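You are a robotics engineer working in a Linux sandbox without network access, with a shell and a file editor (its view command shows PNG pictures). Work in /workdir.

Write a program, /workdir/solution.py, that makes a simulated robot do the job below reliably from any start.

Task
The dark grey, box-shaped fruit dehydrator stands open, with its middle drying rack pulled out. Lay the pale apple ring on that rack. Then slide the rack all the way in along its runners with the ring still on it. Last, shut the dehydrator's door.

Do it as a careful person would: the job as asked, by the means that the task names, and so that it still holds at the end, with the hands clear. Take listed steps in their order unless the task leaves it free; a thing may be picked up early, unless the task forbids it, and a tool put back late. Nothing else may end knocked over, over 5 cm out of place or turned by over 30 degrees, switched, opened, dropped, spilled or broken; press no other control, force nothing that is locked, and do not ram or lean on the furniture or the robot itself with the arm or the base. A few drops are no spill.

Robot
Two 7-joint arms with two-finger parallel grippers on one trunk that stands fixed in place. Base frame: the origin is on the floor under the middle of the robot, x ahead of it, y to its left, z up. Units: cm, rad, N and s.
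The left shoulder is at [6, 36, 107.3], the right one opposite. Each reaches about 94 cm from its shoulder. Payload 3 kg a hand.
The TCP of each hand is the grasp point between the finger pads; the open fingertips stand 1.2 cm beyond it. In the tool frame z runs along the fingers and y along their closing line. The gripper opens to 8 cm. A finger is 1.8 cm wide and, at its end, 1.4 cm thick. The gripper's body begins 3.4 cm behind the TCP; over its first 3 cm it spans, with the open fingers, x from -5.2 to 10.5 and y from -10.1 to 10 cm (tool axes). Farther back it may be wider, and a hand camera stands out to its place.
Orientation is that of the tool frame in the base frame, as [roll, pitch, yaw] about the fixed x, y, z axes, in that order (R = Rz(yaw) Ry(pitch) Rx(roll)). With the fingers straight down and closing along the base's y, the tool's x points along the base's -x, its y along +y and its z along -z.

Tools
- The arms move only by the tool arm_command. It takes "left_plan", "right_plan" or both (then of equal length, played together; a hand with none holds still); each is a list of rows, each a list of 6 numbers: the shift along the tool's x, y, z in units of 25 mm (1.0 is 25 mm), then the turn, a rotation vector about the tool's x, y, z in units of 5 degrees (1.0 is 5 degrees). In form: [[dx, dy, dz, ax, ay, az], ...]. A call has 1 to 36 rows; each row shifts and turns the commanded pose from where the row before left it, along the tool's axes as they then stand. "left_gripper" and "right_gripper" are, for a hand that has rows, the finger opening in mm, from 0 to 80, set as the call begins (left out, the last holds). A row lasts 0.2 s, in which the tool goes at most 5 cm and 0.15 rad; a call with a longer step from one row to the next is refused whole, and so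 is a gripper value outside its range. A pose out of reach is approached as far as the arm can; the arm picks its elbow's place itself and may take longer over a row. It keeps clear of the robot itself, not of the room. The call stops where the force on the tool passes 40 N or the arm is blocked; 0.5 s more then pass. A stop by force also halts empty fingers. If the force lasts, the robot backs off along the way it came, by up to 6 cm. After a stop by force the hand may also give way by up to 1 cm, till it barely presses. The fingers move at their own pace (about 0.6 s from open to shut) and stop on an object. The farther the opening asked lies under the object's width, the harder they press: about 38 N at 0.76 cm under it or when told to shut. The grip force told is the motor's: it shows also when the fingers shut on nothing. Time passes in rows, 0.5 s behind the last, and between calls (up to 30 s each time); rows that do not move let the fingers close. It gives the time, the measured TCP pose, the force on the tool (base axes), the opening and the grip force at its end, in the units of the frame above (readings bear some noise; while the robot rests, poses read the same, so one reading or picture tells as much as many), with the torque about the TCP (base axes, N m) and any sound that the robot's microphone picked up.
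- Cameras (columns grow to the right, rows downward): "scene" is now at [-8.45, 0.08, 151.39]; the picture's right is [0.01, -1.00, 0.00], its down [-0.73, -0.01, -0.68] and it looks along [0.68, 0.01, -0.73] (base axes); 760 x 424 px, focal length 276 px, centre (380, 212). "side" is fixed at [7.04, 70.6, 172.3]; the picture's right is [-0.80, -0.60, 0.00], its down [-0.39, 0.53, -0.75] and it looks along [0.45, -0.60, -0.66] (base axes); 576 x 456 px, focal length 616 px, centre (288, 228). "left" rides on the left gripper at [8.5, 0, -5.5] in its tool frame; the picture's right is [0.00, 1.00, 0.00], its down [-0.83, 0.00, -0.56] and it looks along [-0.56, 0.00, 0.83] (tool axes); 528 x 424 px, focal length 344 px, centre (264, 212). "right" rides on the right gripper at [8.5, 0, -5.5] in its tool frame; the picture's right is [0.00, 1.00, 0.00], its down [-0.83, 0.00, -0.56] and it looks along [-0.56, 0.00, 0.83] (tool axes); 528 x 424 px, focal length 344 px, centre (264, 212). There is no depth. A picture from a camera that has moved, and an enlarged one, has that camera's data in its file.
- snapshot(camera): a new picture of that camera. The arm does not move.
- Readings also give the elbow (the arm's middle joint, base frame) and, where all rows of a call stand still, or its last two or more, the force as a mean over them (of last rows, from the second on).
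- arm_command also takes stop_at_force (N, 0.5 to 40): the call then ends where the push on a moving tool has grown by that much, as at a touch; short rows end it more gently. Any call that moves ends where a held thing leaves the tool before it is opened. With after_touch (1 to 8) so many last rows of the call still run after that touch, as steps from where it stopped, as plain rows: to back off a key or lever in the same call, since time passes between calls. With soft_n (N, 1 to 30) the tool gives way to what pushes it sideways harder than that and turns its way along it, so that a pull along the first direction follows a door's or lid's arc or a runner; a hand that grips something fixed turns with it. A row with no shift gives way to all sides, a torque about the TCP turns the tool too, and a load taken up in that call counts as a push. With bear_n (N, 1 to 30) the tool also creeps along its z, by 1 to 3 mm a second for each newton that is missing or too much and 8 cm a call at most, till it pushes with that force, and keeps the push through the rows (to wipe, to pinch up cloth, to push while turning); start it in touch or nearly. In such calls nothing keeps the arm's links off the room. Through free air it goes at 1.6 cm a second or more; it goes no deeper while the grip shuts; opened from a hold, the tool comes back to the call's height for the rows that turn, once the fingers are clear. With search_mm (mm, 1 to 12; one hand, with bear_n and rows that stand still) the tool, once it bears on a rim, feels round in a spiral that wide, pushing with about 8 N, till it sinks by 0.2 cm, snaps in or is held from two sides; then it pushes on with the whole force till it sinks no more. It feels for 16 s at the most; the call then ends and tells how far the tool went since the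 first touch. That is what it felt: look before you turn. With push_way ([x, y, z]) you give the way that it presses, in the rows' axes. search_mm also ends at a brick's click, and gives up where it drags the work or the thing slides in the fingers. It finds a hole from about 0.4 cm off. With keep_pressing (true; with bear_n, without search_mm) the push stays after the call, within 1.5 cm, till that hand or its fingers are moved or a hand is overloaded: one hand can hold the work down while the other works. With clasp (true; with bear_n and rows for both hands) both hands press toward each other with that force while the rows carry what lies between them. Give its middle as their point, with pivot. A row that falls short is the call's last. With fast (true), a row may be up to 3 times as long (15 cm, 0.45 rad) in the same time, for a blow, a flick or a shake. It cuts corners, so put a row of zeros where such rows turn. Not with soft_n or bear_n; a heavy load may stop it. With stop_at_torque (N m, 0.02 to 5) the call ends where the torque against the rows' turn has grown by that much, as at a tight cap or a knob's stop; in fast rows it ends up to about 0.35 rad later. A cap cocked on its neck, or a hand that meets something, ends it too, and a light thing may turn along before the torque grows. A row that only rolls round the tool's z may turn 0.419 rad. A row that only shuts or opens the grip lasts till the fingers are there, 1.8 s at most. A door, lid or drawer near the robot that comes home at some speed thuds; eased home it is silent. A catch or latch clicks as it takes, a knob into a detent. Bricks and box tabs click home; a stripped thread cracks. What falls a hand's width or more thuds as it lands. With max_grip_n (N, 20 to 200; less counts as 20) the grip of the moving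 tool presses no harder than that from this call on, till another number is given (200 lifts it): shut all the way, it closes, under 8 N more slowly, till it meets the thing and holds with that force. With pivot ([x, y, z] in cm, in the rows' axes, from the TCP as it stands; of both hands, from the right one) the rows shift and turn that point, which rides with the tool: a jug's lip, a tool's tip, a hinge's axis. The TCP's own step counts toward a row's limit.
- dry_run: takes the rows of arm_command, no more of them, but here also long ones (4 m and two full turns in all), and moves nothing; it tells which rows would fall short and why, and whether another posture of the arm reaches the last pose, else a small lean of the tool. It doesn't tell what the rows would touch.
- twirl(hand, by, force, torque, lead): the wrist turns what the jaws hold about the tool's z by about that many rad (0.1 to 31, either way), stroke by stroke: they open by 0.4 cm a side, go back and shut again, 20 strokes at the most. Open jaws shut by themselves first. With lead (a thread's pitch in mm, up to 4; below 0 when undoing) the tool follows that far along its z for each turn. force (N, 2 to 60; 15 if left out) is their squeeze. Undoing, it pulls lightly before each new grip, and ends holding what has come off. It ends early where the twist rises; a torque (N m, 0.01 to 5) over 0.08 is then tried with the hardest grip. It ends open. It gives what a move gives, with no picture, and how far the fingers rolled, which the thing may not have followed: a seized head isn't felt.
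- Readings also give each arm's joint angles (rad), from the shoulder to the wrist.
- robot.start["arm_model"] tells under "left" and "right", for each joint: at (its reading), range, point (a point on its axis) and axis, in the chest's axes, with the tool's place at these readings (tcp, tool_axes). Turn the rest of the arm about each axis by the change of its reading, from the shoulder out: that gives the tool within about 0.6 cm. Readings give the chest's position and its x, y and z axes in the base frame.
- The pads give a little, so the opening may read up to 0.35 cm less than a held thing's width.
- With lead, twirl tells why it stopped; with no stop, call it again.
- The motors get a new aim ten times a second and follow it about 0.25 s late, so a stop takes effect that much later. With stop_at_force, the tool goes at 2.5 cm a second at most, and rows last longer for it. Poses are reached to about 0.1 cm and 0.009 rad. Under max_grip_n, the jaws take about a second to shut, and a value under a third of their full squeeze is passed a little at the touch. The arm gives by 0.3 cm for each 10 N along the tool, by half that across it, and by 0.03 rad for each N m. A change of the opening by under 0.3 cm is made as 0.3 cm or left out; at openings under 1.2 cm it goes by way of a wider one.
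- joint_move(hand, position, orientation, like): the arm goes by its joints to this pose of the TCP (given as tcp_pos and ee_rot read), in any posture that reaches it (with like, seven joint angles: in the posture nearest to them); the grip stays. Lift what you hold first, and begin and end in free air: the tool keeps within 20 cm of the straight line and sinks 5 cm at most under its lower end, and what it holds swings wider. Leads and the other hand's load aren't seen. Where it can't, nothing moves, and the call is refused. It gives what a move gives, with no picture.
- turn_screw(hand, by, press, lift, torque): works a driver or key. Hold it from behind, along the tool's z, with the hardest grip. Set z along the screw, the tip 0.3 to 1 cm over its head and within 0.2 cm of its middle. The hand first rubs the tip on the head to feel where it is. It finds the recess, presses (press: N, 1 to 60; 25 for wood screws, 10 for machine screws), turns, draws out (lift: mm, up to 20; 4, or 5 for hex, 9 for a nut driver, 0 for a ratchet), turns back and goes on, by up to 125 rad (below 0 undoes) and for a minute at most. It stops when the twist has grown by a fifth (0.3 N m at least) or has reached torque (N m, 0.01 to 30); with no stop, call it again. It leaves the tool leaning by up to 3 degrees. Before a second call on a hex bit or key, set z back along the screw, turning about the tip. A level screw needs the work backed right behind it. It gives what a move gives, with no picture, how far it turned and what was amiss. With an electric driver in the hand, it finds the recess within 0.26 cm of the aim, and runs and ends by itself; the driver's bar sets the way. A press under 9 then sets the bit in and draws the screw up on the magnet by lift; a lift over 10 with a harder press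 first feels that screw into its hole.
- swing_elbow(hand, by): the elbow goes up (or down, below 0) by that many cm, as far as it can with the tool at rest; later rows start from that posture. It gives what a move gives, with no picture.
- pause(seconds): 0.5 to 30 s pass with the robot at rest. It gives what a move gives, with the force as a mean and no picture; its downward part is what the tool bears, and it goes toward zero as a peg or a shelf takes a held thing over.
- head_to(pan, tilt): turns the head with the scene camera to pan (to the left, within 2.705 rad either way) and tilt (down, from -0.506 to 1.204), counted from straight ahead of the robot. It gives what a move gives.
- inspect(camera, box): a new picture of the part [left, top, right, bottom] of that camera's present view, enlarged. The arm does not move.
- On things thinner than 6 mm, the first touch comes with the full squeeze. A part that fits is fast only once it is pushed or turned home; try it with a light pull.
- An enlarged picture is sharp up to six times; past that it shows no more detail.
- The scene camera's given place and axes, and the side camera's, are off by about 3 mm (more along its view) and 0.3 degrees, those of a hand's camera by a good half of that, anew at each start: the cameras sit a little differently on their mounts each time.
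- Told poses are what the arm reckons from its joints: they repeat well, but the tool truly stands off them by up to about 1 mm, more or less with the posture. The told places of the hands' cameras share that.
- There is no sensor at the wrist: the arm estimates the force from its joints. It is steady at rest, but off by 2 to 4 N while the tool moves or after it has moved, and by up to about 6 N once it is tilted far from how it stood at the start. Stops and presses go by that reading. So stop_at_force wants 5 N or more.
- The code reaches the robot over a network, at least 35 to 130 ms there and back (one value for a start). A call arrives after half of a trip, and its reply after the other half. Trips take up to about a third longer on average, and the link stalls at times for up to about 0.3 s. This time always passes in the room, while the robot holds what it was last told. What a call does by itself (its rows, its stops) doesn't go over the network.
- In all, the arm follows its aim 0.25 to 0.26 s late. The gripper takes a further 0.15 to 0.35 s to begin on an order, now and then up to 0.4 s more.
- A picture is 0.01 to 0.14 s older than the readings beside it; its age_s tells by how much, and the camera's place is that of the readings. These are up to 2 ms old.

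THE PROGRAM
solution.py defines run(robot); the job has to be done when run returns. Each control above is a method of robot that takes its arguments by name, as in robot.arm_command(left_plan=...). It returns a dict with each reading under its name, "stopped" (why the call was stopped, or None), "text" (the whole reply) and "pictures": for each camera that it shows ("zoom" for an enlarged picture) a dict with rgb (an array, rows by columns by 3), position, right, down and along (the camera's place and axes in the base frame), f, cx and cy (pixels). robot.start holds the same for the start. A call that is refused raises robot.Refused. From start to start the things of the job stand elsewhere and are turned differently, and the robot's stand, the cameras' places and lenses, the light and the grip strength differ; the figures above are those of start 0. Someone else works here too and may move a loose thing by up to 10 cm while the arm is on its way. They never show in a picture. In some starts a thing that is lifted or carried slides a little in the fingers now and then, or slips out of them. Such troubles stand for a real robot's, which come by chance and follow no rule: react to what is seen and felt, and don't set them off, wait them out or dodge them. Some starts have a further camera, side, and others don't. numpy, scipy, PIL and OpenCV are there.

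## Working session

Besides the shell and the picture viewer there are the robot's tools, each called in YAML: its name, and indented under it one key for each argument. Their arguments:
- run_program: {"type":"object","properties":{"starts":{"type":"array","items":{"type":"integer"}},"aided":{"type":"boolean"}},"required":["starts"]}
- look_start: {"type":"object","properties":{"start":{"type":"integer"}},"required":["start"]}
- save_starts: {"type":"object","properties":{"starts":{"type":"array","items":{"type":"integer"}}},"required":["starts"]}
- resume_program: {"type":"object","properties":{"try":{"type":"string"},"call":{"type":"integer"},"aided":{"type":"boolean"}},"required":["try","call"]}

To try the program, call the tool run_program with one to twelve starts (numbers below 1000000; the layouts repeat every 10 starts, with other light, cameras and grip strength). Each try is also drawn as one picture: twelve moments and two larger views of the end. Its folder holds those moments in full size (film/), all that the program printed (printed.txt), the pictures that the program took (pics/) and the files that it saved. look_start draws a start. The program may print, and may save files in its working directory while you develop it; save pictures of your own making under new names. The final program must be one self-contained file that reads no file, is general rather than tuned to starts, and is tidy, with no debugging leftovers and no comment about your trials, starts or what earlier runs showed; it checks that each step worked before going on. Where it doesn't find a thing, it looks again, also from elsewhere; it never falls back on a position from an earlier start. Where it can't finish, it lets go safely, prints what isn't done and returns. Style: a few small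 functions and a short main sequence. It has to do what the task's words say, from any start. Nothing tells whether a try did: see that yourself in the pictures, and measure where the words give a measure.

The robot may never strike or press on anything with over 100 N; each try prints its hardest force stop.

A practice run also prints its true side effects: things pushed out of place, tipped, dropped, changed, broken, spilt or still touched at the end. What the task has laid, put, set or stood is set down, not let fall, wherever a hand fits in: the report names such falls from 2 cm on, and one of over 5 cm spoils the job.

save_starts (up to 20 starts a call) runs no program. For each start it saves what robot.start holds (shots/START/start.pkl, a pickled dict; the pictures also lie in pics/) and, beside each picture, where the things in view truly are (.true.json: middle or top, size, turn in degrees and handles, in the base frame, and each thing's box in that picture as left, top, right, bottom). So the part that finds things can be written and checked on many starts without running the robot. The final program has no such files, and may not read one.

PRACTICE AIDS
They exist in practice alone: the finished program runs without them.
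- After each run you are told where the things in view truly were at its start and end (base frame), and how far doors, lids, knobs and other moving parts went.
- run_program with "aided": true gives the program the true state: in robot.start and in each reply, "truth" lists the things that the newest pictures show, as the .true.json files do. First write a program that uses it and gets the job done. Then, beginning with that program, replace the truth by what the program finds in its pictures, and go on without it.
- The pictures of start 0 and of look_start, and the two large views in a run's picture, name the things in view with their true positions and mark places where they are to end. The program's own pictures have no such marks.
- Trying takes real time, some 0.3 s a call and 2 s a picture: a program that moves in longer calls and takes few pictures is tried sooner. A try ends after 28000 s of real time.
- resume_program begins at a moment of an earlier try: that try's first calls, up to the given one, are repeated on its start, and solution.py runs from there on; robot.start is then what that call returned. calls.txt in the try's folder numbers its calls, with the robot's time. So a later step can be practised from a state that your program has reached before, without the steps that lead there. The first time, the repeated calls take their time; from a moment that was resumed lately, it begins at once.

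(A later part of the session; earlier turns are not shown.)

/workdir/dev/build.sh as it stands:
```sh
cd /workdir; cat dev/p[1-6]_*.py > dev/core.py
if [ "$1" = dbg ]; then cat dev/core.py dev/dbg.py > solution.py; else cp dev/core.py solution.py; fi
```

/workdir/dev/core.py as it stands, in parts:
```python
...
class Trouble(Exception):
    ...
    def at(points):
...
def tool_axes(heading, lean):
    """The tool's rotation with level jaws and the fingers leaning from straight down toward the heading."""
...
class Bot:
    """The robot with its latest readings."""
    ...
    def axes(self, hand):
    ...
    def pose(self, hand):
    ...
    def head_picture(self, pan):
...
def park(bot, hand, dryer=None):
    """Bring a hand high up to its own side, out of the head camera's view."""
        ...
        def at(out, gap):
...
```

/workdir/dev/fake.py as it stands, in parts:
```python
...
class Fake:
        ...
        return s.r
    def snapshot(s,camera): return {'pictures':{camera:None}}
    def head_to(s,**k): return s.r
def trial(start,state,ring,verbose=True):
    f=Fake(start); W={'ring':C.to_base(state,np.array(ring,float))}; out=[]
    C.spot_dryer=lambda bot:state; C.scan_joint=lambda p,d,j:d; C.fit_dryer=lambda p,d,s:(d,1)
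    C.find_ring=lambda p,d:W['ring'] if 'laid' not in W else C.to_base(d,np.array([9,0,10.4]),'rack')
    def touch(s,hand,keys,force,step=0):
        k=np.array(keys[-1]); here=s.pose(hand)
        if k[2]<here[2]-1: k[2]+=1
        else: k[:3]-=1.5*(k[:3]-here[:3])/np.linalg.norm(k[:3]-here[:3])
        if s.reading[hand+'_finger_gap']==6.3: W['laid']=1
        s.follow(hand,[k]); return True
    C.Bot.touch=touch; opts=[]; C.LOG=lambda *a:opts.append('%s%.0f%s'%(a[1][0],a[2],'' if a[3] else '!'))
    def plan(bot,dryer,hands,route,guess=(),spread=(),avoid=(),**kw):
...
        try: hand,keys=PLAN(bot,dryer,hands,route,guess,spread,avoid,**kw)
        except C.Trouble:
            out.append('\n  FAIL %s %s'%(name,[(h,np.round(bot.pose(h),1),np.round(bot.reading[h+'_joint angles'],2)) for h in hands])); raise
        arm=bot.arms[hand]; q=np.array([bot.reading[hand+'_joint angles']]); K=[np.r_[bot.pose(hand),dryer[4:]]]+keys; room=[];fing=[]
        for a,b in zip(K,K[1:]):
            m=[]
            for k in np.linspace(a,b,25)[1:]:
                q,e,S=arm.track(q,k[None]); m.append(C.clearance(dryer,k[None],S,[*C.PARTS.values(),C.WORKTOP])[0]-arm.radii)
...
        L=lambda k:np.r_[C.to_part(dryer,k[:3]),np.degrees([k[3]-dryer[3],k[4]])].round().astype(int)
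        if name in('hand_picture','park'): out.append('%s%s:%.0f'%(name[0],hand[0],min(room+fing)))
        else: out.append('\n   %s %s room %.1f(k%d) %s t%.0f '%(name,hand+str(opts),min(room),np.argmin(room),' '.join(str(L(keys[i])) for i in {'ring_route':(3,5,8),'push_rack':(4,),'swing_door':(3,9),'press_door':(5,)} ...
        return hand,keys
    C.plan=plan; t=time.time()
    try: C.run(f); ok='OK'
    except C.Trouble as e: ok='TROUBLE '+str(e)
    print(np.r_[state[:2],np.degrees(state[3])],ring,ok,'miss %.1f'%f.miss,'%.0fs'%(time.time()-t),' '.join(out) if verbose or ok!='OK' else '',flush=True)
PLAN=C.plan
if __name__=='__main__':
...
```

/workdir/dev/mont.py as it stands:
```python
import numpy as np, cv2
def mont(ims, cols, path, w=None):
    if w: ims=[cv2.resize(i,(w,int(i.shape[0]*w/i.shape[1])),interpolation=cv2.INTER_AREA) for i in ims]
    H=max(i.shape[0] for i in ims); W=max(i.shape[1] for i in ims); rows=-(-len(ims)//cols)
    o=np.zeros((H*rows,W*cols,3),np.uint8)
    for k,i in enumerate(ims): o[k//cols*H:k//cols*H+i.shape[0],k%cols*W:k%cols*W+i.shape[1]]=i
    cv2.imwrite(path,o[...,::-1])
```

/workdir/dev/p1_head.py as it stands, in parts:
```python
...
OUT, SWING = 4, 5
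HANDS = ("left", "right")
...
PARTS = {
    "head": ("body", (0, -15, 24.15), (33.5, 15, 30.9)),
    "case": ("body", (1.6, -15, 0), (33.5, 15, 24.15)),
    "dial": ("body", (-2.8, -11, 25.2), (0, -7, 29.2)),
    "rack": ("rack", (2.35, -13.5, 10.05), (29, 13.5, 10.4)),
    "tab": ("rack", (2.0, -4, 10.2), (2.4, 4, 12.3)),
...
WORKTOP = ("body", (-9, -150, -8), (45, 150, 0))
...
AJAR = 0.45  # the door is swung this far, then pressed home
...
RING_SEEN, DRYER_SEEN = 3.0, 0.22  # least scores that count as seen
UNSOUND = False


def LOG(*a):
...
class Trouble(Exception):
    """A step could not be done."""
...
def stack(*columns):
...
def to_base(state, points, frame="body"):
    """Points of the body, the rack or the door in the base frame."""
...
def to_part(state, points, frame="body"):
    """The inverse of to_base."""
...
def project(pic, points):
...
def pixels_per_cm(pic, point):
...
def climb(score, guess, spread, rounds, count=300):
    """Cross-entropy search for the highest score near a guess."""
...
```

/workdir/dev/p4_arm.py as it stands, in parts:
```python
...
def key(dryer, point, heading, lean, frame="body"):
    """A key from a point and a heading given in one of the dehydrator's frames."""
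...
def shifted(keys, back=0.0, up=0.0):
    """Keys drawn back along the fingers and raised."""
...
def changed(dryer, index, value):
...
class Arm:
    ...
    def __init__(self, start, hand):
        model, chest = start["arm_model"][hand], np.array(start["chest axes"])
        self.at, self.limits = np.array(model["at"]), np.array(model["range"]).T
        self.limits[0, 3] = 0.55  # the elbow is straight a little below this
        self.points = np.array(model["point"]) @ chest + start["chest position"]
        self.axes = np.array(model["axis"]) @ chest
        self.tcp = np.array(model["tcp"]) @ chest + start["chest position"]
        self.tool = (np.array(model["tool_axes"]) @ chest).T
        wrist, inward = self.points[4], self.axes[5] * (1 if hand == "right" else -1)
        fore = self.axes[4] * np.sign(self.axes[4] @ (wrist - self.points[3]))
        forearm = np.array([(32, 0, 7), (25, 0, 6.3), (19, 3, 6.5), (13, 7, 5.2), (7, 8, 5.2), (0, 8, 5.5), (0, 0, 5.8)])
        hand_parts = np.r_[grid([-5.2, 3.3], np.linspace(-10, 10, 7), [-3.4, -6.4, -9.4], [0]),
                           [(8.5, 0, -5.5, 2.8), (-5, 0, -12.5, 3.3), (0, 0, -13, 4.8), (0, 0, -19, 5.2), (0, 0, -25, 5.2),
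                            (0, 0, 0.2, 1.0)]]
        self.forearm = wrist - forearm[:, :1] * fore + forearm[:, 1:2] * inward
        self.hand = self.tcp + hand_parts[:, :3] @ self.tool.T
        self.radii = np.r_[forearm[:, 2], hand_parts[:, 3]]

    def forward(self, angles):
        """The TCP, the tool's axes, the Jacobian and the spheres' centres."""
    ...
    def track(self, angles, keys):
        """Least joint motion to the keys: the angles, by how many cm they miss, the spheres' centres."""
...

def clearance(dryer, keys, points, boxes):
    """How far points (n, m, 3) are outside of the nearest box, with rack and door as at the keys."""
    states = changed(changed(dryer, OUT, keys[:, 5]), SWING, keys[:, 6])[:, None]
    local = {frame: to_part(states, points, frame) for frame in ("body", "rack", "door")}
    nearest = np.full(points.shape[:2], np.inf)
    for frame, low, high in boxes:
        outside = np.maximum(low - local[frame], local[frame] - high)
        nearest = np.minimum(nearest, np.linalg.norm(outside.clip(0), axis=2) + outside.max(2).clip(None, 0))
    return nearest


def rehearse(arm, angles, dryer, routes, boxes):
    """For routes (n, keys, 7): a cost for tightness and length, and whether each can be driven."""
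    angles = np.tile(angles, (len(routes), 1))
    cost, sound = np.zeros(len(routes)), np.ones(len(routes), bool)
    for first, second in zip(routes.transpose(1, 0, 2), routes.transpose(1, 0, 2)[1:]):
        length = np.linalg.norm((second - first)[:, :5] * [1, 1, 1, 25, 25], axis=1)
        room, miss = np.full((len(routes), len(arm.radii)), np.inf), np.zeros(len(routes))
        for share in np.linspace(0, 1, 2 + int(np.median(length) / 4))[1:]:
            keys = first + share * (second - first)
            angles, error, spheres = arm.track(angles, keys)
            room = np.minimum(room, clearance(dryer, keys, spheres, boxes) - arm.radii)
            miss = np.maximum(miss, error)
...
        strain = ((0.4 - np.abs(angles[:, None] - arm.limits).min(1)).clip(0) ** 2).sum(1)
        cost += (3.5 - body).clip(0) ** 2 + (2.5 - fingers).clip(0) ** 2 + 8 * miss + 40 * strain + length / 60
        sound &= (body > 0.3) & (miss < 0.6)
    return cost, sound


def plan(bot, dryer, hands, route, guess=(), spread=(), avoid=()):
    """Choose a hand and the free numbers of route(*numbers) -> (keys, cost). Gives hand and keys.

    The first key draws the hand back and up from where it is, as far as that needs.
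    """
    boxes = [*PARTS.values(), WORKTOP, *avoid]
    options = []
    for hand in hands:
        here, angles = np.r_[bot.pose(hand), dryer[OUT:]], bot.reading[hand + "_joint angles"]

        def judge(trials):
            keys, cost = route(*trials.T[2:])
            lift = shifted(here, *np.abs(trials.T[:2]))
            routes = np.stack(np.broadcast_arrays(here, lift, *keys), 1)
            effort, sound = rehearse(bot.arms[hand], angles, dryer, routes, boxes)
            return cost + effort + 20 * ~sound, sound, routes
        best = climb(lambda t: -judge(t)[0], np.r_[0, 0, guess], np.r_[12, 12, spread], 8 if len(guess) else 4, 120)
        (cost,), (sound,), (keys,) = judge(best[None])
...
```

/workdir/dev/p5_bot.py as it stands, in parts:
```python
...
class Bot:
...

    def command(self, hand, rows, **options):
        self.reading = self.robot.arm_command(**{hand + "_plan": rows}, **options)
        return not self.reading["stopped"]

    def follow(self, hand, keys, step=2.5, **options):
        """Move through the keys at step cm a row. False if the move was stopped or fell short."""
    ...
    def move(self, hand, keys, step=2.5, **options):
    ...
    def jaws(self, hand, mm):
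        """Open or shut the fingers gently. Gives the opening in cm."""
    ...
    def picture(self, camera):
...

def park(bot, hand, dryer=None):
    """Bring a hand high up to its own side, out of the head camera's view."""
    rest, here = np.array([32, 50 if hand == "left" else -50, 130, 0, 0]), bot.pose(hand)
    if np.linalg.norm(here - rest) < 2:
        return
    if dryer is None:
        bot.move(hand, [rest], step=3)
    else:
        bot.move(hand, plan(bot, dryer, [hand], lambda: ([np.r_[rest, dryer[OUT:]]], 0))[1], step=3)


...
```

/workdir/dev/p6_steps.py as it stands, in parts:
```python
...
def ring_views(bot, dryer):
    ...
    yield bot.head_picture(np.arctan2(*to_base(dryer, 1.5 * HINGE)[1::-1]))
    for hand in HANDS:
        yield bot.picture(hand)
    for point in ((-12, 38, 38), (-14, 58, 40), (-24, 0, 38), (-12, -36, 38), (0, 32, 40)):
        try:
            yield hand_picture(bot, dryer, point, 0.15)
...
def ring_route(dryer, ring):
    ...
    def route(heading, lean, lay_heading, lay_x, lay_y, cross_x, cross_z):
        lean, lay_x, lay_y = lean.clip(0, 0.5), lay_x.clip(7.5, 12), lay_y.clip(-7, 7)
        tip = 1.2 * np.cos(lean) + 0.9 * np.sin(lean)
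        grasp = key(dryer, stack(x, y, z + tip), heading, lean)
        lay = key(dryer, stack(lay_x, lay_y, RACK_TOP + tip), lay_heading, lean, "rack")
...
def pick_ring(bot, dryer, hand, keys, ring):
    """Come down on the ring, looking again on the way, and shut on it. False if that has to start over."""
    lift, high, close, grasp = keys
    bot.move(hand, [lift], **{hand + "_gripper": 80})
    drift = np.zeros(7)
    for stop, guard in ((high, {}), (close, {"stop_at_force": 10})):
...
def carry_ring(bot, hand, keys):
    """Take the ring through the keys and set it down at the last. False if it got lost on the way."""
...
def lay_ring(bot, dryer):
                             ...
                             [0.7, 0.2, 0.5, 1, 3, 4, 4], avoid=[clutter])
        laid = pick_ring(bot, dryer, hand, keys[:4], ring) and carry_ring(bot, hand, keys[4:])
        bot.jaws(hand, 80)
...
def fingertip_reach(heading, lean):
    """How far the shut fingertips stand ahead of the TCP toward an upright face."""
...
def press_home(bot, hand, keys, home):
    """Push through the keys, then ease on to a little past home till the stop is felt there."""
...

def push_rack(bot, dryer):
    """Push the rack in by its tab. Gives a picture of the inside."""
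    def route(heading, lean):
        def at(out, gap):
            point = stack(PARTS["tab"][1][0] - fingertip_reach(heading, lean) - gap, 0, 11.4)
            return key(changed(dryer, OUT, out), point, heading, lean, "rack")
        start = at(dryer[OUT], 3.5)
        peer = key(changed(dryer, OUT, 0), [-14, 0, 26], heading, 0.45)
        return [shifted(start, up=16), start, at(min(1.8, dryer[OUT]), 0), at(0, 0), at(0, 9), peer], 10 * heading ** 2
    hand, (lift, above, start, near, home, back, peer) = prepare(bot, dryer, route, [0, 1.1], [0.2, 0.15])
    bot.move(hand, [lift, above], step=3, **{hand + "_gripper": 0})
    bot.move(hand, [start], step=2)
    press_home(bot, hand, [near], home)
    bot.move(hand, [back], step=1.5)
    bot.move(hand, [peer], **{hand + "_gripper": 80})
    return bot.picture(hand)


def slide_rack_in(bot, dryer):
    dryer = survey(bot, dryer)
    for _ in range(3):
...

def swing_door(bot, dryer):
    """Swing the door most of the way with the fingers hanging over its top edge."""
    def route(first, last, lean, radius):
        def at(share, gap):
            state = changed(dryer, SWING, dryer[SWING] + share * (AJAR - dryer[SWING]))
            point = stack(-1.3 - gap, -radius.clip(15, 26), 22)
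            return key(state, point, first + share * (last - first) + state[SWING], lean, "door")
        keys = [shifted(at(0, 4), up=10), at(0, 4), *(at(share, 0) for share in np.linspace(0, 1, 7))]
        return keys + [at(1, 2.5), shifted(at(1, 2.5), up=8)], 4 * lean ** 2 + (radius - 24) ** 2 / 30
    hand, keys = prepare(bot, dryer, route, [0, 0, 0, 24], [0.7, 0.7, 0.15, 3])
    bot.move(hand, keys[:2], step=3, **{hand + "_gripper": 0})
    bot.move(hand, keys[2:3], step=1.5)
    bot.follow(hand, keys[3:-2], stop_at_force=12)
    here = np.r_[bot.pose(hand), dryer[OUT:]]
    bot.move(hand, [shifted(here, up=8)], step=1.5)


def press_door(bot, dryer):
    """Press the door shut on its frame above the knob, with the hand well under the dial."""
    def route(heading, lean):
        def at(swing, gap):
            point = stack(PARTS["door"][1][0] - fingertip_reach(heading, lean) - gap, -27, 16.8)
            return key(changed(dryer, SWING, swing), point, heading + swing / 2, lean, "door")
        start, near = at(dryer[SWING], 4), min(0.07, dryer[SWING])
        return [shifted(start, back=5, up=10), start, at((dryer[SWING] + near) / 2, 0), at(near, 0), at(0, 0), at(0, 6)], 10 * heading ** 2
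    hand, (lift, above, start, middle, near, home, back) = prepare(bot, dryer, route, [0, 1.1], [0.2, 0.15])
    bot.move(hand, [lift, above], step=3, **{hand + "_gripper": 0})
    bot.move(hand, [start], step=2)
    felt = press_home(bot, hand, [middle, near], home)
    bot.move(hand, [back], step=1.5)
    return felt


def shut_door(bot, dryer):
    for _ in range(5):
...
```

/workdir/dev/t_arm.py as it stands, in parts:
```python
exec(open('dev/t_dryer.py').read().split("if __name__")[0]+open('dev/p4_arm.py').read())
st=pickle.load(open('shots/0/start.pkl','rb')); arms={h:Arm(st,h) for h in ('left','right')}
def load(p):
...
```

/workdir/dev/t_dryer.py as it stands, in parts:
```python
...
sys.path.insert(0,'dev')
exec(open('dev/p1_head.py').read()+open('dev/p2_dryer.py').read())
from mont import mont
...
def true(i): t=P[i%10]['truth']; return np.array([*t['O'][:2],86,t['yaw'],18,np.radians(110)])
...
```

```bash
cd /workdir; cat > /tmp/e.py <<'E'
import pickle,sys,numpy as np
sys.path.insert(0,'dev'); import core as C, fake as F
np.set_printoptions(suppress=True,linewidth=220,precision=2)
def elbow(arm,q):
    from scipy.spatial.transform import Rotation as R
    p=arm.points[3].copy()
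    for j in (2,1,0): p=arm.points[j]+R.from_rotvec(arm.axes[j]*(q[j]-arm.at[j])).apply(p-arm.points[j])
    return p
def swivel(arm,q,key,amount):
    q=np.array([q]); n0=None
    for _ in range(int(abs(amount)/0.05)):
        J=arm.forward(q)[2][0]; n=np.linalg.svd(J)[2][-1]
        if n0 is None: n0=n*np.sign(n[2])*np.sign(amount)
        n=n*np.sign(n@n0); n0=n
        q=arm.track(q+0.05*n,key[None])[0]
    return q[0]
if __name__=='__main__':
  for i in map(int,sys.argv[1:]):
    st=pickle.load(open(f'shots/{i}/start.pkl','rb'))
    t=pickle.load(open(f'runs/003_start{i%10}/pics.pkl','rb'))['truth']; d0=np.array([*t['O'][:2],86,t['yaw'],0,np.radians(110)])
    bot=C.Bot(F.Fake(st)); C.park(bot,'left'); C.park(bot,'right'); C.UNSOUND=True; P=C.plan; r0=dict(bot.reading)
    class Done(Exception): pass
    for hand in C.HANDS:
      for am in (-1.6,-0.8,0,0.8,1.6):
        bot.reading=dict(r0); q=swivel(bot.arms[hand],r0[hand+'_joint angles'],bot.pose(hand),am); bot.reading[hand+'_joint angles']=q
        res=[]; C.LOG=lambda *a:res.append('%5.0f%s'%(a[2],' ' if a[3] else '!'))
        def prepare(bot,dryer,route,guess,spread,avoid=(),hands=C.HANDS):
            P(bot,dryer,[hand],route,guess,spread,avoid); raise Done
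        C.prepare=prepare
        for fn,d in ((C.push_rack,C.changed(d0,4,18)),(C.swing_door,d0),(C.press_door,C.changed(d0,5,.45))):
            try: fn(bot,d)
            except Done: pass
        print(i,hand,am,q,elbow(bot.arms[hand],q).round(),*res,flush=True)
E
export OMP_NUM_THREADS=1; (python3 /tmp/e.py 1 0 > /tmp/a.txt &  python3 /tmp/e.py 6 5 > /tmp/b.txt; wait); cat /tmp/a.txt /tmp/b.txt
```

```text
1 left -1.6 [ 1.26 -1.35 -0.54  2.04 -0.72  2.28  0.62] [  1.  65. 121.]    24     62    527!
1 left -0.8 [ 0.74 -1.06 -0.55  2.1  -0.52  1.98  0.23] [ -9.  56. 129.]    95!    39    330!
1 left 0 [ 0.18 -0.84 -0.36  2.14 -0.27  1.8  -0.13] [-12.  42. 134.]    25     48    253!
1 left 0.8 [-0.42 -0.76 -0.04  2.15 -0.03  1.74 -0.46] [ -8.  30. 136.]    24     37    519!
1 left 1.6 [-1.03 -0.81  0.29  2.14  0.21  1.78 -0.78] [ -1.  20. 135.]   106!    39    262!
1 right -1.6 [ 1.01 -1.21 -0.57  2.07 -0.63  2.12  0.43] [ -5. -61. 125.]    23     38     23 
1 right -0.8 [ 0.47 -0.94 -0.47  2.12 -0.4   1.88  0.05] [-11. -49. 132.]    62!    39     53 
1 right 0 [-0.11 -0.78 -0.21  2.15 -0.15  1.76 -0.29] [-11. -36. 135.]    61!    41     47 
1 right 0.8 [-0.72 -0.76  0.13  2.15  0.09  1.75 -0.61] [ -5. -25. 136.]    68!    33     48 
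1 right 1.6 [-1.31 -0.89  0.42  2.13  0.33  1.84 -0.95] [  4. -16. 133.]    29     48     24 
0 left -1.6 [ 1.03 -1.22 -0.57  2.07 -0.64  2.13  0.44] [ -4.  62. 125.]    61!    37     44 
0 left -0.8 [ 0.49 -0.95 -0.48  2.12 -0.41  1.88  0.06] [-11.  49. 132.]    36     33     22 
0 left 0 [-0.1  -0.79 -0.22  2.15 -0.16  1.76 -0.28] [-11.  36. 135.]    16     32     19 
0 left 0.8 [-0.7  -0.76  0.12  2.15  0.08  1.75 -0.6 ] [ -6.  25. 136.]    39     33     40 
0 left 1.6 [-1.3  -0.88  0.41  2.13  0.33  1.83 -0.94] [  4.  16. 133.]   101!    32    115!
0 right -1.6 [ 1.23 -1.33 -0.55  2.05 -0.71  2.25  0.59] [  0. -65. 122.]    64!    45     45 
0 right -0.8 [ 0.7  -1.05 -0.54  2.11 -0.5   1.96  0.21] [ -9. -55. 129.]    62!    47     58 
0 right 0 [ 0.13 -0.83 -0.33  2.14 -0.25  1.8  -0.16] [-12. -41. 134.]    22     48     32 
0 right 0.8 [-0.47 -0.76 -0.01  2.15 -0.01  1.74 -0.48] [ -8. -29. 136.]    21     35     40 
0 right 1.6 [-1.07 -0.82  0.31  2.14  0.23  1.79 -0.8 ] [ -0. -19. 135.]    96!    50    101!
6 left -1.6 [ 1.04 -1.22 -0.57  2.07 -0.64  2.13  0.44] [ -4.  62. 125.]    67!    36     40 
6 left -0.8 [ 0.5  -0.95 -0.48  2.12 -0.41  1.89  0.07] [-11.  50. 132.]    79!    34     50 
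6 left 0 [-0.09 -0.79 -0.22  2.15 -0.16  1.76 -0.28] [-11.  36. 135.]    16     34     18 
6 left 0.8 [-0.69 -0.76  0.11  2.15  0.08  1.75 -0.6 ] [ -6.  25. 136.]    25     34     30 
6 left 1.6 [-1.29 -0.88  0.41  2.13  0.32  1.83 -0.93] [  4.  16. 133.]    85!    33    102!
6 right -1.6 [ 1.24 -1.34 -0.54  2.04 -0.71  2.26  0.6 ] [  1. -65. 121.]   339!    33    101!
6 right -0.8 [ 0.72 -1.05 -0.54  2.1  -0.51  1.97  0.22] [ -9. -55. 129.]    55!    34     36 
6 right 0 [ 0.15 -0.84 -0.34  2.14 -0.26  1.8  -0.15] [-12. -41. 134.]    51!    36     32 
6 right 0.8 [-0.45 -0.76 -0.02  2.15 -0.02  1.74 -0.47] [ -8. -29. 136.]    27     33     20 
6 right 1.6 [-1.05 -0.82  0.3   2.14  0.22  1.78 -0.79] [ -1. -19. 135.]    18     44     19 
5 left -1.6 [ 1.08 -1.25 -0.56  2.06 -0.66  2.16  0.48] [ -3.  63. 124.]    64!    49     51 
5 left -0.8 [ 0.55 -0.97 -0.5   2.12 -0.43  1.9   0.1 ] [-11.  51. 131.]    73!    33     27 
5 left 0 [-0.03 -0.8  -0.25  2.15 -0.18  1.77 -0.25] [-11.  37. 135.]    30     34     20 
5 left 0.8 [-0.64 -0.76  0.08  2.15  0.06  1.75 -0.57] [ -6.  26. 136.]    26     34     21 
5 left 1.6 [-1.24 -0.86  0.39  2.14  0.3   1.82 -0.9 ] [  3.  17. 134.]   114!    34    111!
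5 right -1.6 [ 1.32 -1.38 -0.53  2.03 -0.74  2.31  0.66] [  2. -66. 120.]    57!    73     56 
5 right -0.8 [ 0.8  -1.09 -0.55  2.1  -0.54  2.01  0.27] [ -8. -57. 128.]    61!    71     54 
5 right 0 [ 0.23 -0.86 -0.38  2.14 -0.3   1.82 -0.1 ] [-12. -43. 134.]    16     72     19 
5 right 0.8 [-0.36 -0.76 -0.07  2.15 -0.05  1.75 -0.43] [ -9. -31. 136.]    17     74     24 
5 right 1.6 [-0.97 -0.8   0.26  2.15  0.19  1.77 -0.75] [ -2. -21. 135.]    78!    72     82!
```

```bash
cd /workdir; ls runs/004_start0 runs/004_start0/pics runs/004_start0/film; python3 - <<'E'
import pickle,sys,numpy as np,cv2
sys.path.insert(0,'dev'); import core as C
from mont import mont
ims=[]
for i in (0,1,5,6,8,3):
    P=pickle.load(open(f'runs/003_start{i}/pics.pkl','rb')); t=P['truth']; d=np.array([*t['O'][:2],86,t['yaw'],18,np.radians(110)])
    for k in ('zoom','ringfar'):
        p=P[k]; p={a:np.array(b) for a,b in p.items() if a in('rgb','position','right','down','along','f','cx','cy')}
        X=C.to_base(d,np.array([-1.7,-27,11.7]),'door'); u=C.project(p,X[None])[0]; r=int(5*C.pixels_per_cm(p,X))
        if r<u[0]<p['rgb'].shape[1]-r and r<u[1]<p['rgb'].shape[0]-r:
            ims.append(cv2.resize(p['rgb'][int(u[1])-r:int(u[1])+r,int(u[0])-r:int(u[0])+r],(240,240),interpolation=cv2.INTER_CUBIC))
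mont(ims,5,'pics/m.png')
E
python3 -c "
import json;print(json.load(open('/workdir/shots/0/pics/000_side.true.json')))" | cut -c1-1800
```

```text
runs/004_start0:
calls.txt
film
film.png
pics
printed.txt
solution.py

runs/004_start0/film:
00_0s.png
01_14s.png
02_20s.png
03_33s.png
04_47s.png
05_64s.png
06_64s.png
07_71s.png
08_77s.png
09_82s.png
10_84s.png
11_90s.png

runs/004_start0/pics:
030_zoom.json
030_zoom.png
036_scene.json
036_scene.png
037_side.json
037_side.png
040_scene.json
040_scene.png
041_side.json
041_side.png
044_scene.json
044_scene.png
045_side.json
045_side.png
047_scene.json
047_scene.png
048_side.json
048_side.png
050_scene.json
050_scene.png
051_side.json
051_side.png
053_scene.json
053_scene.png
054_side.json
054_side.png
058_zoom.json
058_zoom.png
{'time_s': 0.0, 'things': [{'name': 'apple ring', 'centre': [62.0, 42.3, 87.7], 'size': [6.6, 6.6, 0.7], 'yaw': 180.0, 'tilt': 0, 'foot_top_z': [87.4, 88.1], 'box': [95, 377, 138, 416]}, {'name': 'middle drying tray', 'top': [55.0, -5.0, 96.4], 'size': [22.0, 24.0], 'yaw': -180.0}, {'name': 'middle drying tray', 'centre': [56.3, -5.0, 96.2], 'handles': [[42.8, -5.0, 97.6]], 'moves': 'slides', 'axis': [-1.0, 0.0, 0.0], 'now': 18.0, 'shut_open': [0.0, 20.0], 'box': [254, 163, 392, 275]}, {'name': 'dehydrator door', 'centre': [43.9, 14.5, 98.0], 'handles': [[33.9, 21.5, 97.7]], 'moves': 'turns', 'axis': [0.0, 0.0, -1.0], 'pivot': [58.5, 10.0, 86.4], 'now': 110.0, 'shut_open': [0.0, 110.0], 'box': [255, 194, 381, 406]}, {'name': 'dehydrator dial', 'centre': [57.4, -14.0, 113.2], 'handles': [[56.7, -14.0, 113.2]], 'moves': 'turns', 'axis': [1.0, 0.0, 0.0], 'pivot': [58.5, -14.0, 113.2], 'now': 0.0, 'shut_open': [0.0, 150.0]}, {'name': 'apple ring board', 'centre': [62.0, 45.3, 86.7], 'size': [25.0, 10.0, 1.4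], 'yaw': 180.0, 'tilt': 0, 'foot_top_z': [86.0, 87.4], 'box': [31, 355, 178, 456]}, {'name': 'top drying tray', 'centre': [74.3, -5.0, 103.2], 'handles': [[60.8, -5.0, 104.6]], 'moves': 'slides', 'axis': [-1.0, 0.0, 0.0], 'now': 0.0, 'shut_open': [0.0, 20.0], 'box': [254, 153, 327, 213]}, {'name': 'fruit dehydrator', 'centre': [75.2, -5.0, 101.5], 'size': [30.0, 33.5, 31.0], 'yaw': -90.0, 'tilt': 0, 'foot_top_z': [86.0, 117.0], 'box': [112, 37, 357, 288]}]}
```

View /workdir/pics/m.png

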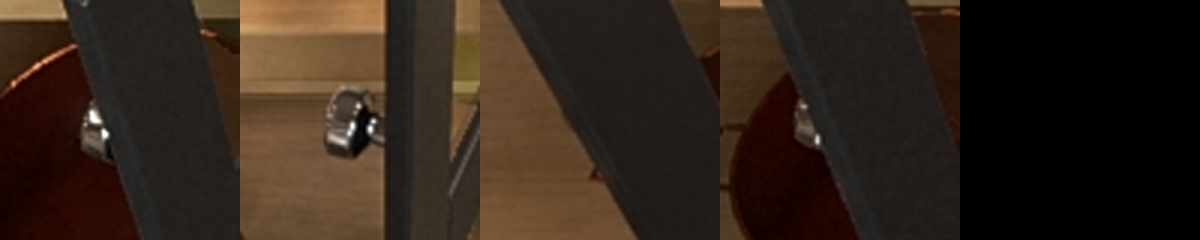

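```bash
cd /workdir; python3 - <<'E'
s=open('dev/p4_arm.py').read()
s=s[:s.index('def rehearse')]
s=s.replace("forearm = np.array([(32, 0, 7),","forearm = np.array([(38, 0, 7.5), (32, 0, 7),")
s=s.replace('''

def clearance(''','''
    def swivel(self, angles, key, amounts):
        """Postures that hold the tool at the key with the shoulder turned by about these amounts."""
        for _ in range(4):
            angles = self.track(angles + np.outer(amounts / 2, np.eye(7)[0]), key[None])[0]
        return angles


def clearance(''')
s=s.replace("""    nearest = np.full(points.shape[:2], np.inf)
""","""    nearest = np.hypot(points[..., 0] + 5, points[..., 1]) - 12  # the robot's own neck
""")
s+='''def rehearse(arm, angles, dryer, routes, boxes):
    """For routes (n, keys, 7) begun at angles (n, 7): a cost for tightness and strain, and which can be driven."""
    cost, sound = np.zeros(len(routes)), np.ones(len(routes), bool)
    for first, second in zip(routes.transpose(1, 0, 2), routes.transpose(1, 0, 2)[1:]):
        length = np.linalg.norm((second - first)[:, :5] * [1, 1, 1, 25, 25], axis=1)
        room, miss = np.full((len(routes), len(arm.radii)), np.inf), np.zeros(len(routes))
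        for share in np.linspace(0, 1, 2 + int(np.median(length) / 4))[1:]:
            keys, before = first + share * (second - first), angles
            angles, error, spheres = arm.track(angles, keys)
            room = np.minimum(room, clearance(dryer, keys, spheres, boxes) - arm.radii)
            miss = np.maximum(miss, error)
            cost += 6 * ((angles - before) ** 2).max(1)
        body, fingers = room[:, :-1].min(1), room[:, -1]
        strain = ((0.4 - np.abs(angles[:, None] - arm.limits).min(1)).clip(0) ** 2).sum(1)
        cost += (3.5 - body).clip(0) ** 2 + (2.5 - fingers).clip(0) ** 2 + 8 * miss + 40 * strain
        sound &= (body > 0.3) & (miss < 0.6)
    return cost, sound


def plan(bot, dryer, hand, route, guess, spread, avoid=(), swivel=0.0):
    """Choose the free numbers of route(*numbers) -> (keys, cost) and, within swivel, the first posture.

    Gives the cost (UNSOUND or more if the route cannot be driven), that posture and the keys.
    """
    arm, here = bot.arms[hand], np.r_[bot.pose(hand), dryer[OUT:]]

    def judge(trials):
        keys, cost = route(*trials.T[1:])
        routes = np.stack(np.broadcast_arrays(here, *keys), 1)
        postures = arm.swivel(bot.angles(hand), here, trials[:, 0])
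        effort, sound = rehearse(arm, postures, dryer, routes, [*PARTS.values(), WORKTOP, *avoid])
        return cost + effort + 2 * trials[:, 0] ** 2 + UNSOUND * ~sound, postures, routes[:, 1:]
    best = climb(lambda trials: -judge(trials)[0], np.r_[0, guess], np.r_[swivel, spread], 7, 150)
    LOG("   option", hand, judge(best[None])[0][0], best.round(2))
    return [result[0] for result in judge(best[None])]
'''
open('dev/p4_arm.py','w').write(s)
s=open('dev/p1_head.py').read()
s=s.replace("UNSOUND = False\n","UNSOUND = 1000  # the cost of a route that cannot be driven\n")
open('dev/p1_head.py','w').write(s)

s=open('dev/p5_bot.py').read()
s=s[:s.index('def park')]
s=s.replace('''    def command(self''','''    def angles(self, hand):
        return np.array(self.reading[hand + "_joint angles"])

    def take_posture(self, hand, angles):
        """Swing the elbow to this posture of the present pose."""
        if np.abs(angles - self.angles(hand)).max() > 0.05:
            self.reading = self.robot.joint_move(hand=hand, position=list(self.reading[hand + "_tcp_pos"]),
                                                 orientation=list(self.reading[hand + "_ee_rot"]), like=angles.tolist())

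    def command(self''')
s+='''def park(bot, dryer=None):
    """Bring the hands high up to their own sides, out of the head camera's view."""
    for hand, side in zip(HANDS, (1, -1)):
        here, rest = np.r_[bot.pose(hand), 0, 0], np.array([32, 50 * side, 130, 0, 0, 0, 0])
        if np.linalg.norm(here - rest) < 2:
            continue
        keys = [rest]
        if dryer is not None:
            here[5:] = rest[5:] = dryer[OUT:]

            def route(back, up):
                return [shifted(here, np.abs(back), np.abs(up)), rest], (back ** 2 + up ** 2) / 200
            keys = plan(bot, dryer, hand, route, [0, 0], [12, 12])[2]
        bot.move(hand, keys, step=3)


def prepare(bot, dryer, route, guess, spread, avoid=()):
    """Park, plan the route for both hands and get the better one ready. Gives that hand and the keys."""
    park(bot, dryer)
    plans = {hand: plan(bot, dryer, hand, route, guess, spread, avoid, swivel=0.7) for hand in HANDS}
    hand = min(plans, key=lambda name: plans[name][0])
    cost, posture, keys = plans[hand]
    if cost >= UNSOUND:
        raise Trouble("no arm has a clear way there")
    bot.take_posture(hand, posture)
    return hand, list(keys)


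def hand_picture(bot, dryer, point, lean):
    """A picture by either hand from about this point of the dehydrator's frame."""
    def route(x, y, z, heading):
        view = key(dryer, np.add(point, stack(x, y, z)), heading, lean)
        return [view], (x * x + y * y + z * z) / 8 + 8 * heading ** 2
    hand, keys = prepare(bot, dryer, route, [0, 0, 0, 0], [3, 3, 2, 0.2])
    bot.move(hand, keys, step=3, **{hand + "_gripper": 80})
    return bot.picture(hand)
'''
open('dev/p5_bot.py','w').write(s)

s=open('dev/p6_steps.py').read()
s=s.replace('''    lift, high, close, grasp = keys
    bot.move(hand, [lift], **{hand + "_gripper": 80})
''','''    high, close, grasp = keys
    bot.jaws(hand, 80)
''').replace("keys[:4], ring) and carry_ring(bot, hand, keys[4:])","keys[:3], ring) and carry_ring(bot, hand, keys[3:])")
s=s.replace("lay_x.clip(7.5, 12), lay_y.clip(-7, 7)\n","lay_x.clip(7.5, 12), lay_y.clip(-7, 7)\n        lay_heading = lay_heading.clip(-0.8, 0.8)\n")
a=s.index('def push_rack'); b=s.index('def slide_rack_in')
s=s[:a]+'''def push_rack(bot, dryer):
    """Push the rack in by its tab. Gives a picture of the inside."""
    def route(heading, first_lean, last_lean):
        def at(out, gap, lean):
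            point = stack(PARTS["tab"][1][0] - fingertip_reach(heading, lean) - gap, 0, 11.5)
            return key(changed(dryer, OUT, out), point, heading, lean, "rack")
        start = at(dryer[OUT], 3.5, first_lean.clip(0.5))
        peer = key(changed(dryer, OUT, 0), [-14, 0, 26], heading, 0.45)
        return [shifted(start, up=16), start, at(min(1.8, dryer[OUT]), 0, last_lean), at(0, 0, last_lean),
                at(0, 6, last_lean), peer], 10 * heading ** 2 + 4 * (first_lean - last_lean) ** 2
    hand, (above, start, near, home, back, peer) = prepare(bot, dryer, route, [0, 0.9, 1.1], [0.2, 0.2, 0.12])
    bot.move(hand, [above], step=3, **{hand + "_gripper": 0})
    bot.move(hand, [start], step=2)
    press_home(bot, hand, [near], home)
    bot.move(hand, [back], step=1.5)
    bot.move(hand, [peer], **{hand + "_gripper": 80})
    return bot.picture(hand)


'''+s[b:]
a=s.index('def swing_door'); b=s.index('def shut_door')
s=s[:a]+'''def swing_door(bot, dryer):
    """Swing the door most of the way with the fingers hanging over its top edge."""
    def route(first, last, lean, radius):
        def at(share, gap):
            state = changed(dryer, SWING, dryer[SWING] + share * (AJAR - dryer[SWING]))
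            point = stack(-1.3 - gap, -radius.clip(15, 26), 22)
            return key(state, point, first + share * (last - first) + state[SWING], lean, "door")
        keys = [shifted(at(0, 4), up=10), at(0, 4), *(at(share, 0) for share in np.linspace(0, 1, 7))]
        return keys + [shifted(at(1, 0), up=6)], 4 * lean ** 2 + (radius - 24) ** 2 / 30
    hand, (above, start, *arc, _) = prepare(bot, dryer, route, [0, 0, 0, 24], [0.7, 0.7, 0.15, 3])
    bot.move(hand, [above], step=3, **{hand + "_gripper": 0})
    bot.move(hand, [start], step=1.5)
    bot.follow(hand, arc, stop_at_force=12)
    bot.move(hand, [bot.pose(hand) + [0, 0, 6, 0, 0]], step=1.5)


def press_door(bot, dryer):
    """Press the door shut by the face of its knob. True if its stop was felt."""
    def route(heading, lean):
        def at(swing, gap):
            point = stack(PARTS["knob"][1][0] - fingertip_reach(heading, lean) - gap, -27, 11.9)
            return key(changed(dryer, SWING, swing), point, heading + swing / 2, lean, "door")
        start, near = at(dryer[SWING], 4), min(0.07, dryer[SWING])
        keys = [shifted(start, up=16), start, at((dryer[SWING] + near) / 2, 0), at(near, 0), at(0, 0), at(0, 6)]
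        return keys, 20 * heading ** 2 + 10 * (lean - 0.8) ** 2
    hand, (above, start, middle, near, home, back) = prepare(bot, dryer, route, [0, 0.8], [0.2, 0.15])
    bot.move(hand, [above], step=3, **{hand + "_gripper": 0})
    bot.move(hand, [start], step=2)
    felt = press_home(bot, hand, [middle, near], home)
    bot.move(hand, [back], step=1.5)
    return felt


'''+s[b:]
s=s.replace('''    for hand in HANDS:
        park(bot, hand)
''','''    park(bot)
''').replace('''    for hand in HANDS:
        park(bot, hand, dryer)
''','''    park(bot, dryer)
''')
open('dev/p6_steps.py','w').write(s)

s=open('dev/fake.py').read()
s=s.replace("    def snapshot(","    def joint_move(s,hand,position,orientation,like):\n        s.r=dict(s.r); s.r[hand+'_joint angles']=like; return s.r\n    def snapshot(")
a=s.index("    C.Bot.touch=touch"); b=s.index("    C.plan=plan;")
s=s[:a]+'''    C.Bot.touch=touch; opts=[]; C.LOG=lambda *a:opts.append('%s%.0f(%.1f)'%(a[1][0],a[2],a[3][0]))
    def prepare(bot,dryer,route,guess,spread,avoid=()):
        C.park(bot,dryer); out.extend('PARK'+o for o in opts if float(o[1:o.index('(')])>=1000)
        t=time.time(); opts.clear(); name=route.__qualname__.split('.')[0]
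        try: hand,keys=PLAN(bot,dryer,route,guess,spread,avoid)
        except C.Trouble:
            out.append('\\n  FAIL %s %s'%(name,opts)); raise
        arm=bot.arms[hand]; q=np.array([bot.reading[hand+'_joint angles']]); K=[np.r_[bot.pose(hand),dryer[4:]]]+keys; room=[];fing=[];j5=0
        for a,b in zip(K,K[1:]):
            m=[]
            for k in np.linspace(a,b,25)[1:]:
                q,e,S=arm.track(q,k[None]); m.append(C.clearance(dryer,k[None],S,[*C.PARTS.values(),C.WORKTOP])[0]-arm.radii); j5=max(j5,abs(q[0,4]))
            m=np.min(m,0); room.append(m[:-1].min()); fing.append(m[-1:].min())
        L=lambda k:np.r_[C.to_part(dryer,k[:3]),np.degrees([k[3]-dryer[3],k[4]])].round().astype(int)
        if name=='hand_picture': out.append('%s%s:%.0f'%(name[0],hand[0],min(room+fing)))
        else: out.append('\\n   %s %s room %.1f(k%d) j5 %.1f %s t%.0f '%(name,hand+str(opts),min(room),np.argmin(room),j5,' '.join(str(L(keys[i])) for i in {'ring_route':(2,4,7),'push_rack':(1,3),'swing_door':(2,8),'press_door':(4,)}[name]),time.time()-t))
        opts.clear(); return hand,keys
'''+s[b:].replace("C.plan=plan;","C.prepare=prepare;").replace("PLAN=C.plan","PLAN=C.prepare")
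open('dev/fake.py','w').write(s)
E
sh dev/build.sh; export OMP_NUM_THREADS=1; (python3 dev/fake.py 1 6 0 2 > /tmp/a.txt 2>&1 &  python3 dev/fake.py 9 8 5 3 > /tmp/b.txt 2>&1; wait); cat /tmp/a.txt /tmp/b.txt
```

```text
[ 73.5 -25.   -0. ] [ 3.5 50.8  1.4] OK miss 0.0 39s hr:15 
   ring_route left['l19(-0.1)', 'r2241(0.2)'] room 2.0(k7) j5 0.4 [ 4 51  3 39 14] [-13  51  27  39  14] [-10   3  12 -16  14] t8  hr:15 
   push_rack right['l23(0.9)', 'r22(1.2)'] room 1.5(k3) j5 2.5 [-21   0  12   0  42] [ 1  0 12  0 61] t5  hr:27 
   swing_door left['l39(0.1)', 'r40(-0.1)'] room 3.1(k2) j5 0.8 [-23  25  22 -71  39] [-12  -7  22 -37  39] t5  hr:27 
   press_door right['l1171(-0.6)', 'r14(-0.0)'] room 3.2(k2) j5 2.2 [ -5 -12  12  12  47] t4  hr:25
[69.61 20.19 45.  ] [ 3.5 35.   1.4] OK miss 0.0 42s hr:17 
   ring_route left['l13(0.1)', 'r1390(-0.3)'] room 2.4(k7) j5 0.3 [ 4 35  3 39  6] [-9 35 32 39  6] [-10   1  12  -8   6] t7  hr:17 
   push_rack right['l27(1.3)', 'r22(-0.1)'] room 1.3(k3) j5 0.2 [-21   0  12   0  37] [ 1  0 12  0 58] t5  hr:17 
   swing_door left['l35(0.5)', 'r39(0.5)'] room 2.8(k2) j5 0.4 [ -22   24   22 -112   10] [-11  -6  22 -23  10] t5  hr:17 
   press_door right['l16(0.6)', 'r15(-0.3)'] room 3.1(k2) j5 0.4 [ -5 -12  12   8  45] t4  hr:9
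[58.5 -5.  -0. ] [ 3.5 47.3  1.4] OK miss 0.0 42s hr:3 
   ring_route left['l12(0.1)', 'r3633(2.0)'] room 2.4(k7) j5 0.2 [ 4 47  3 39  5] [-8 47 36 39  5] [-10   1  12  -8   5] t8  hr:4 
   push_rack right['l1033(1.2)', 'r26(1.3)'] room 1.2(k3) j5 2.5 [-21   0  12   3  29] [ 0  0 12  3 62] t5  hr:10 
   swing_door left['l34(0.1)', 'r47(-0.7)'] room 2.7(k2) j5 0.3 [ -23   25   22 -111    8] [-12  -7  22 -25   8] t5  hr:10 
   press_door left['l17(0.3)', 'r19(-0.1)'] room 2.7(k4) j5 1.2 [ -5 -12  12  -3  40] t4  hr:10
[58.5  0.  -0. ] [ 3.5 52.   1.4] OK miss 0.0 41s hr:3 
   ring_route left['l12(0.1)', 'r4002(1.5)'] room 2.5(k7) j5 0.2 [ 4 52  3 38  6] [-9 52 31 38  6] [-10   1  12  -9   6] t8  hr:3 
   push_rack right['l1036(1.2)', 'r28(1.2)'] room 0.9(k3) j5 2.5 [-21   0  12   6  29] [ 0  0 12  6 63] t5  hr:8 
   swing_door left['l34(0.3)', 'r50(-0.9)'] room 2.7(k2) j5 0.6 [ -22   25   22 -111    8] [-12  -6  22 -25   8] t5  hr:8 
   press_door left['l17(0.1)', 'r17(-0.0)'] room 2.7(k4) j5 1.3 [ -5 -12  12  -3  40] t4  hr:8
[ 73.5 -25.   -0. ] [10.5 42.   1.4] OK miss 0.0 38s hr:16 
   ring_route left['l19(0.1)', 'r2002(-0.4)'] room 1.9(k7) j5 0.3 [10 42  3 36 15] [-12  42  27  36  15] [-10   3  12 -19  15] t8  hr:16 
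   push_rack left['l22(0.6)', 'r22(1.2)'] room 1.8(k3) j5 0.6 [-21   0  12  -3  33] [ 0  0 12 -3 68] t5  hr:16 
   swing_door left['l41(-0.8)', 'r43(0.5)'] room 2.7(k9) j5 0.7 [-20  24  22 -88  34] [-11  -4  22 -37  34] t4  hr:16 
   press_door right['l1162(-0.7)', 'r16(1.0)'] room 3.3(k2) j5 2.2 [ -5 -12  12  12  48] t4  hr:23
[69.61 13.09 45.  ] [10.6 42.   1.4] OK miss 0.0 42s hr:19 
   ring_route left['l14(0.2)', 'r1921(0.3)'] room 2.4(k7) j5 0.3 [11 42  3 38  7] [-9 42 33 38  7] [-10   2  12  -7   7] t7  hr:19 
   push_rack right['l29(1.3)', 'r24(-0.4)'] room 0.9(k3) j5 0.2 [-21   0  12   0  29] [ 0  0 12  0 55] t5  hr:17 
   swing_door left['l34(0.2)', 'r39(0.7)'] room 2.8(k2) j5 0.3 [ -23   25   22 -112    9] [-12  -7  22 -27   9] t5  hr:17 
   press_door right['l17(0.8)', 'r16(-0.2)'] room 3.1(k2) j5 1.8 [ -5 -12  12  17  48] t4  hr:16
[58.5 10.  -0. ] [ 3.5 31.1  1.4] OK miss 0.0 41s hl:3 
   ring_route left['l13(0.6)', 'r2571(-0.4)'] room 2.5(k7) j5 1.4 [ 4 31  3 39  5] [-9 31 34 39  5] [-10   2  12 -10   5] t7  hl:5 
   push_rack right['l1038(0.1)', 'r30(1.0)'] room 0.4(k3) j5 1.1 [-21   0  12   0  32] [ 0  0 12  0 51] t5  hl:5 
   swing_door left['l37(-0.8)', 'r75(-0.5)'] room 3.0(k2) j5 0.8 [ -21   24   22 -111   12] [-11  -5  22 -22  12] t6  hl:3 
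   press_door left['l17(0.7)', 'r19(-0.2)'] room 2.8(k4) j5 2.1 [ -5 -12  12  -7  47] t4  hl:6
[58.5  0.  -0. ] [ 3.5 35.9  1.4] OK miss 0.0 40s hr:3 
   ring_route left['l12(0.1)', 'r1420(-0.5)'] room 2.4(k7) j5 0.2 [ 4 36  3 43  8] [-9 36 32 43  8] [-10   2  12  -6   8] t7  hr:3 
   push_rack right['l1035(1.2)', 'r28(1.2)'] room 0.9(k3) j5 2.5 [-21   0  12   5  29] [ 0  0 12  5 63] t5  hr:8 
   swing_door left['l34(0.3)', 'r51(-0.9)'] room 3.0(k2) j5 0.6 [ -22   24   22 -110   12] [-12  -6  22 -26  12] t5  hr:8 
   press_door left['l17(0.1)', 'r17(-0.0)'] room 2.7(k4) j5 1.3 [ -5 -12  12  -2  39] t4  hr:8
```

```bash
cd /workdir; ls runs/002_start0/film; python3 -c "
from PIL import Image
im=Image.open('runs/002_start0/film.png'); print(im.size)"
```

```text
00_0s.png
01_6s.png
02_6s.png
03_14s.png
04_20s.png
05_26s.png
06_26s.png
07_33s.png
08_41s.png
09_47s.png
10_47s.png
11_50s.png
(1280, 1000)
```

View /workdir/runs/002_start0/film.png

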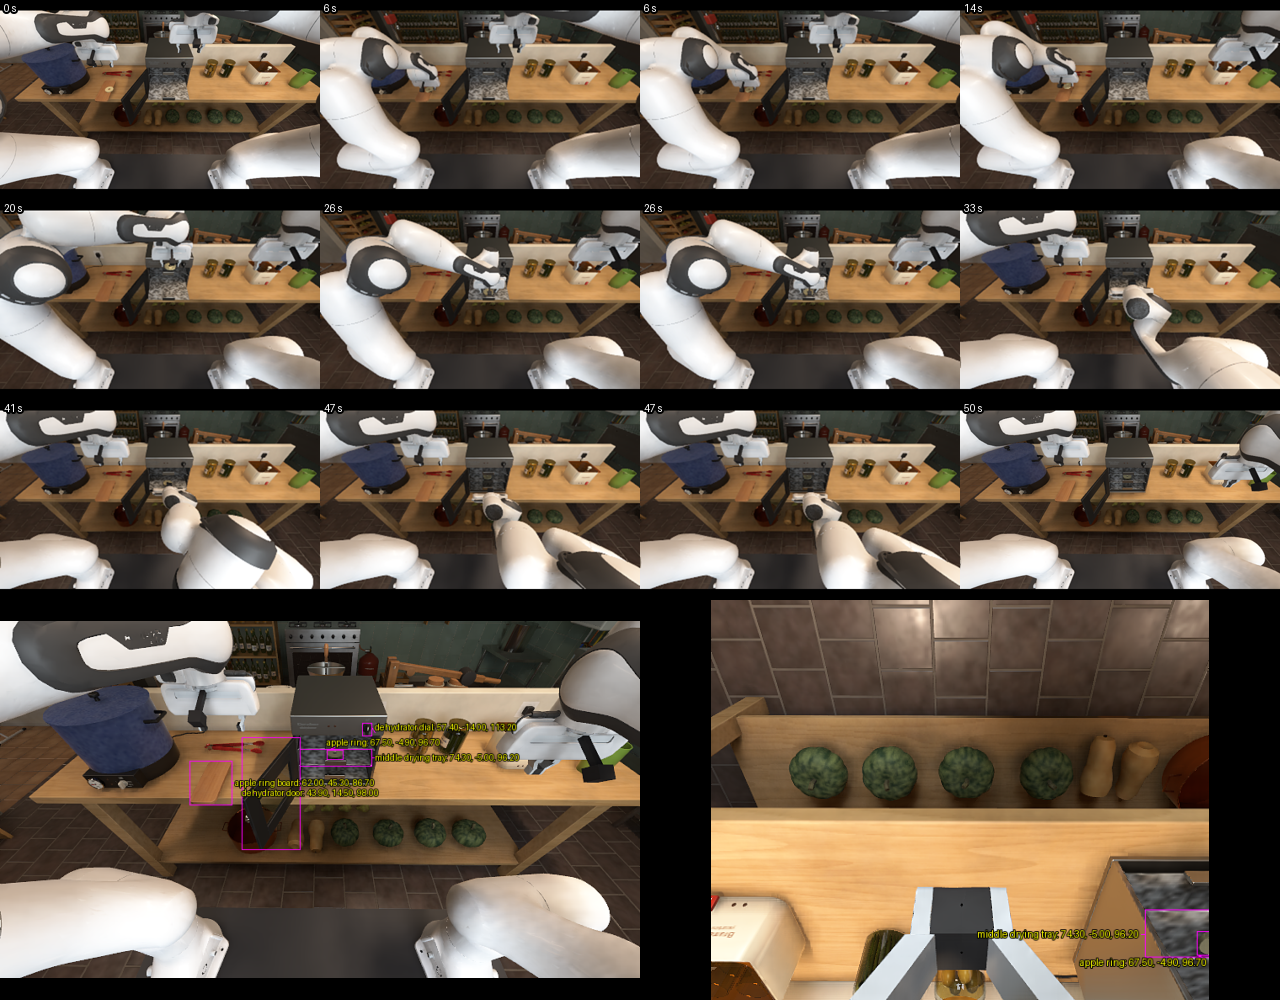

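```bash
cd /workdir; cat dev/core.py > solution.py; cat >> solution.py <<'E'

def run(robot):
    np.set_printoptions(suppress=True,precision=2)
    bot=Bot(robot); park(bot)
    for pan in (0,1.2):
        print(pan,np.array(bot.head_picture(pan)['position']))
    bot.head_picture(0)
    for am in (1.2,-1.2,-0.8):
        here=np.r_[bot.pose('right'),0,0]
        q=bot.arms['right'].swivel(bot.angles('right'),here,np.array([am]))[0]
        t=bot.reading['time']; bot.take_posture('right',q)
        print(am,q,bot.angles('right'),bot.pose('right')-here[:5],bot.reading['right_elbow'],bot.reading['time']-t,bot.reading['stopped'])
    bot.move('left',[[40,20,118,0,0]]); bot.move('left',[[40,20,118,0,-0.8]]); bot.picture('left')
    r=robot.joint_move(hand='left',position=[25,25,115],orientation=list(Rotation.from_matrix(tool_axes(np.array(-2.6),np.array(0.9))).as_euler('xyz')))
    print(r['left_tcp_pos']); bot.picture('left')
E
```

```text
(no output)
```

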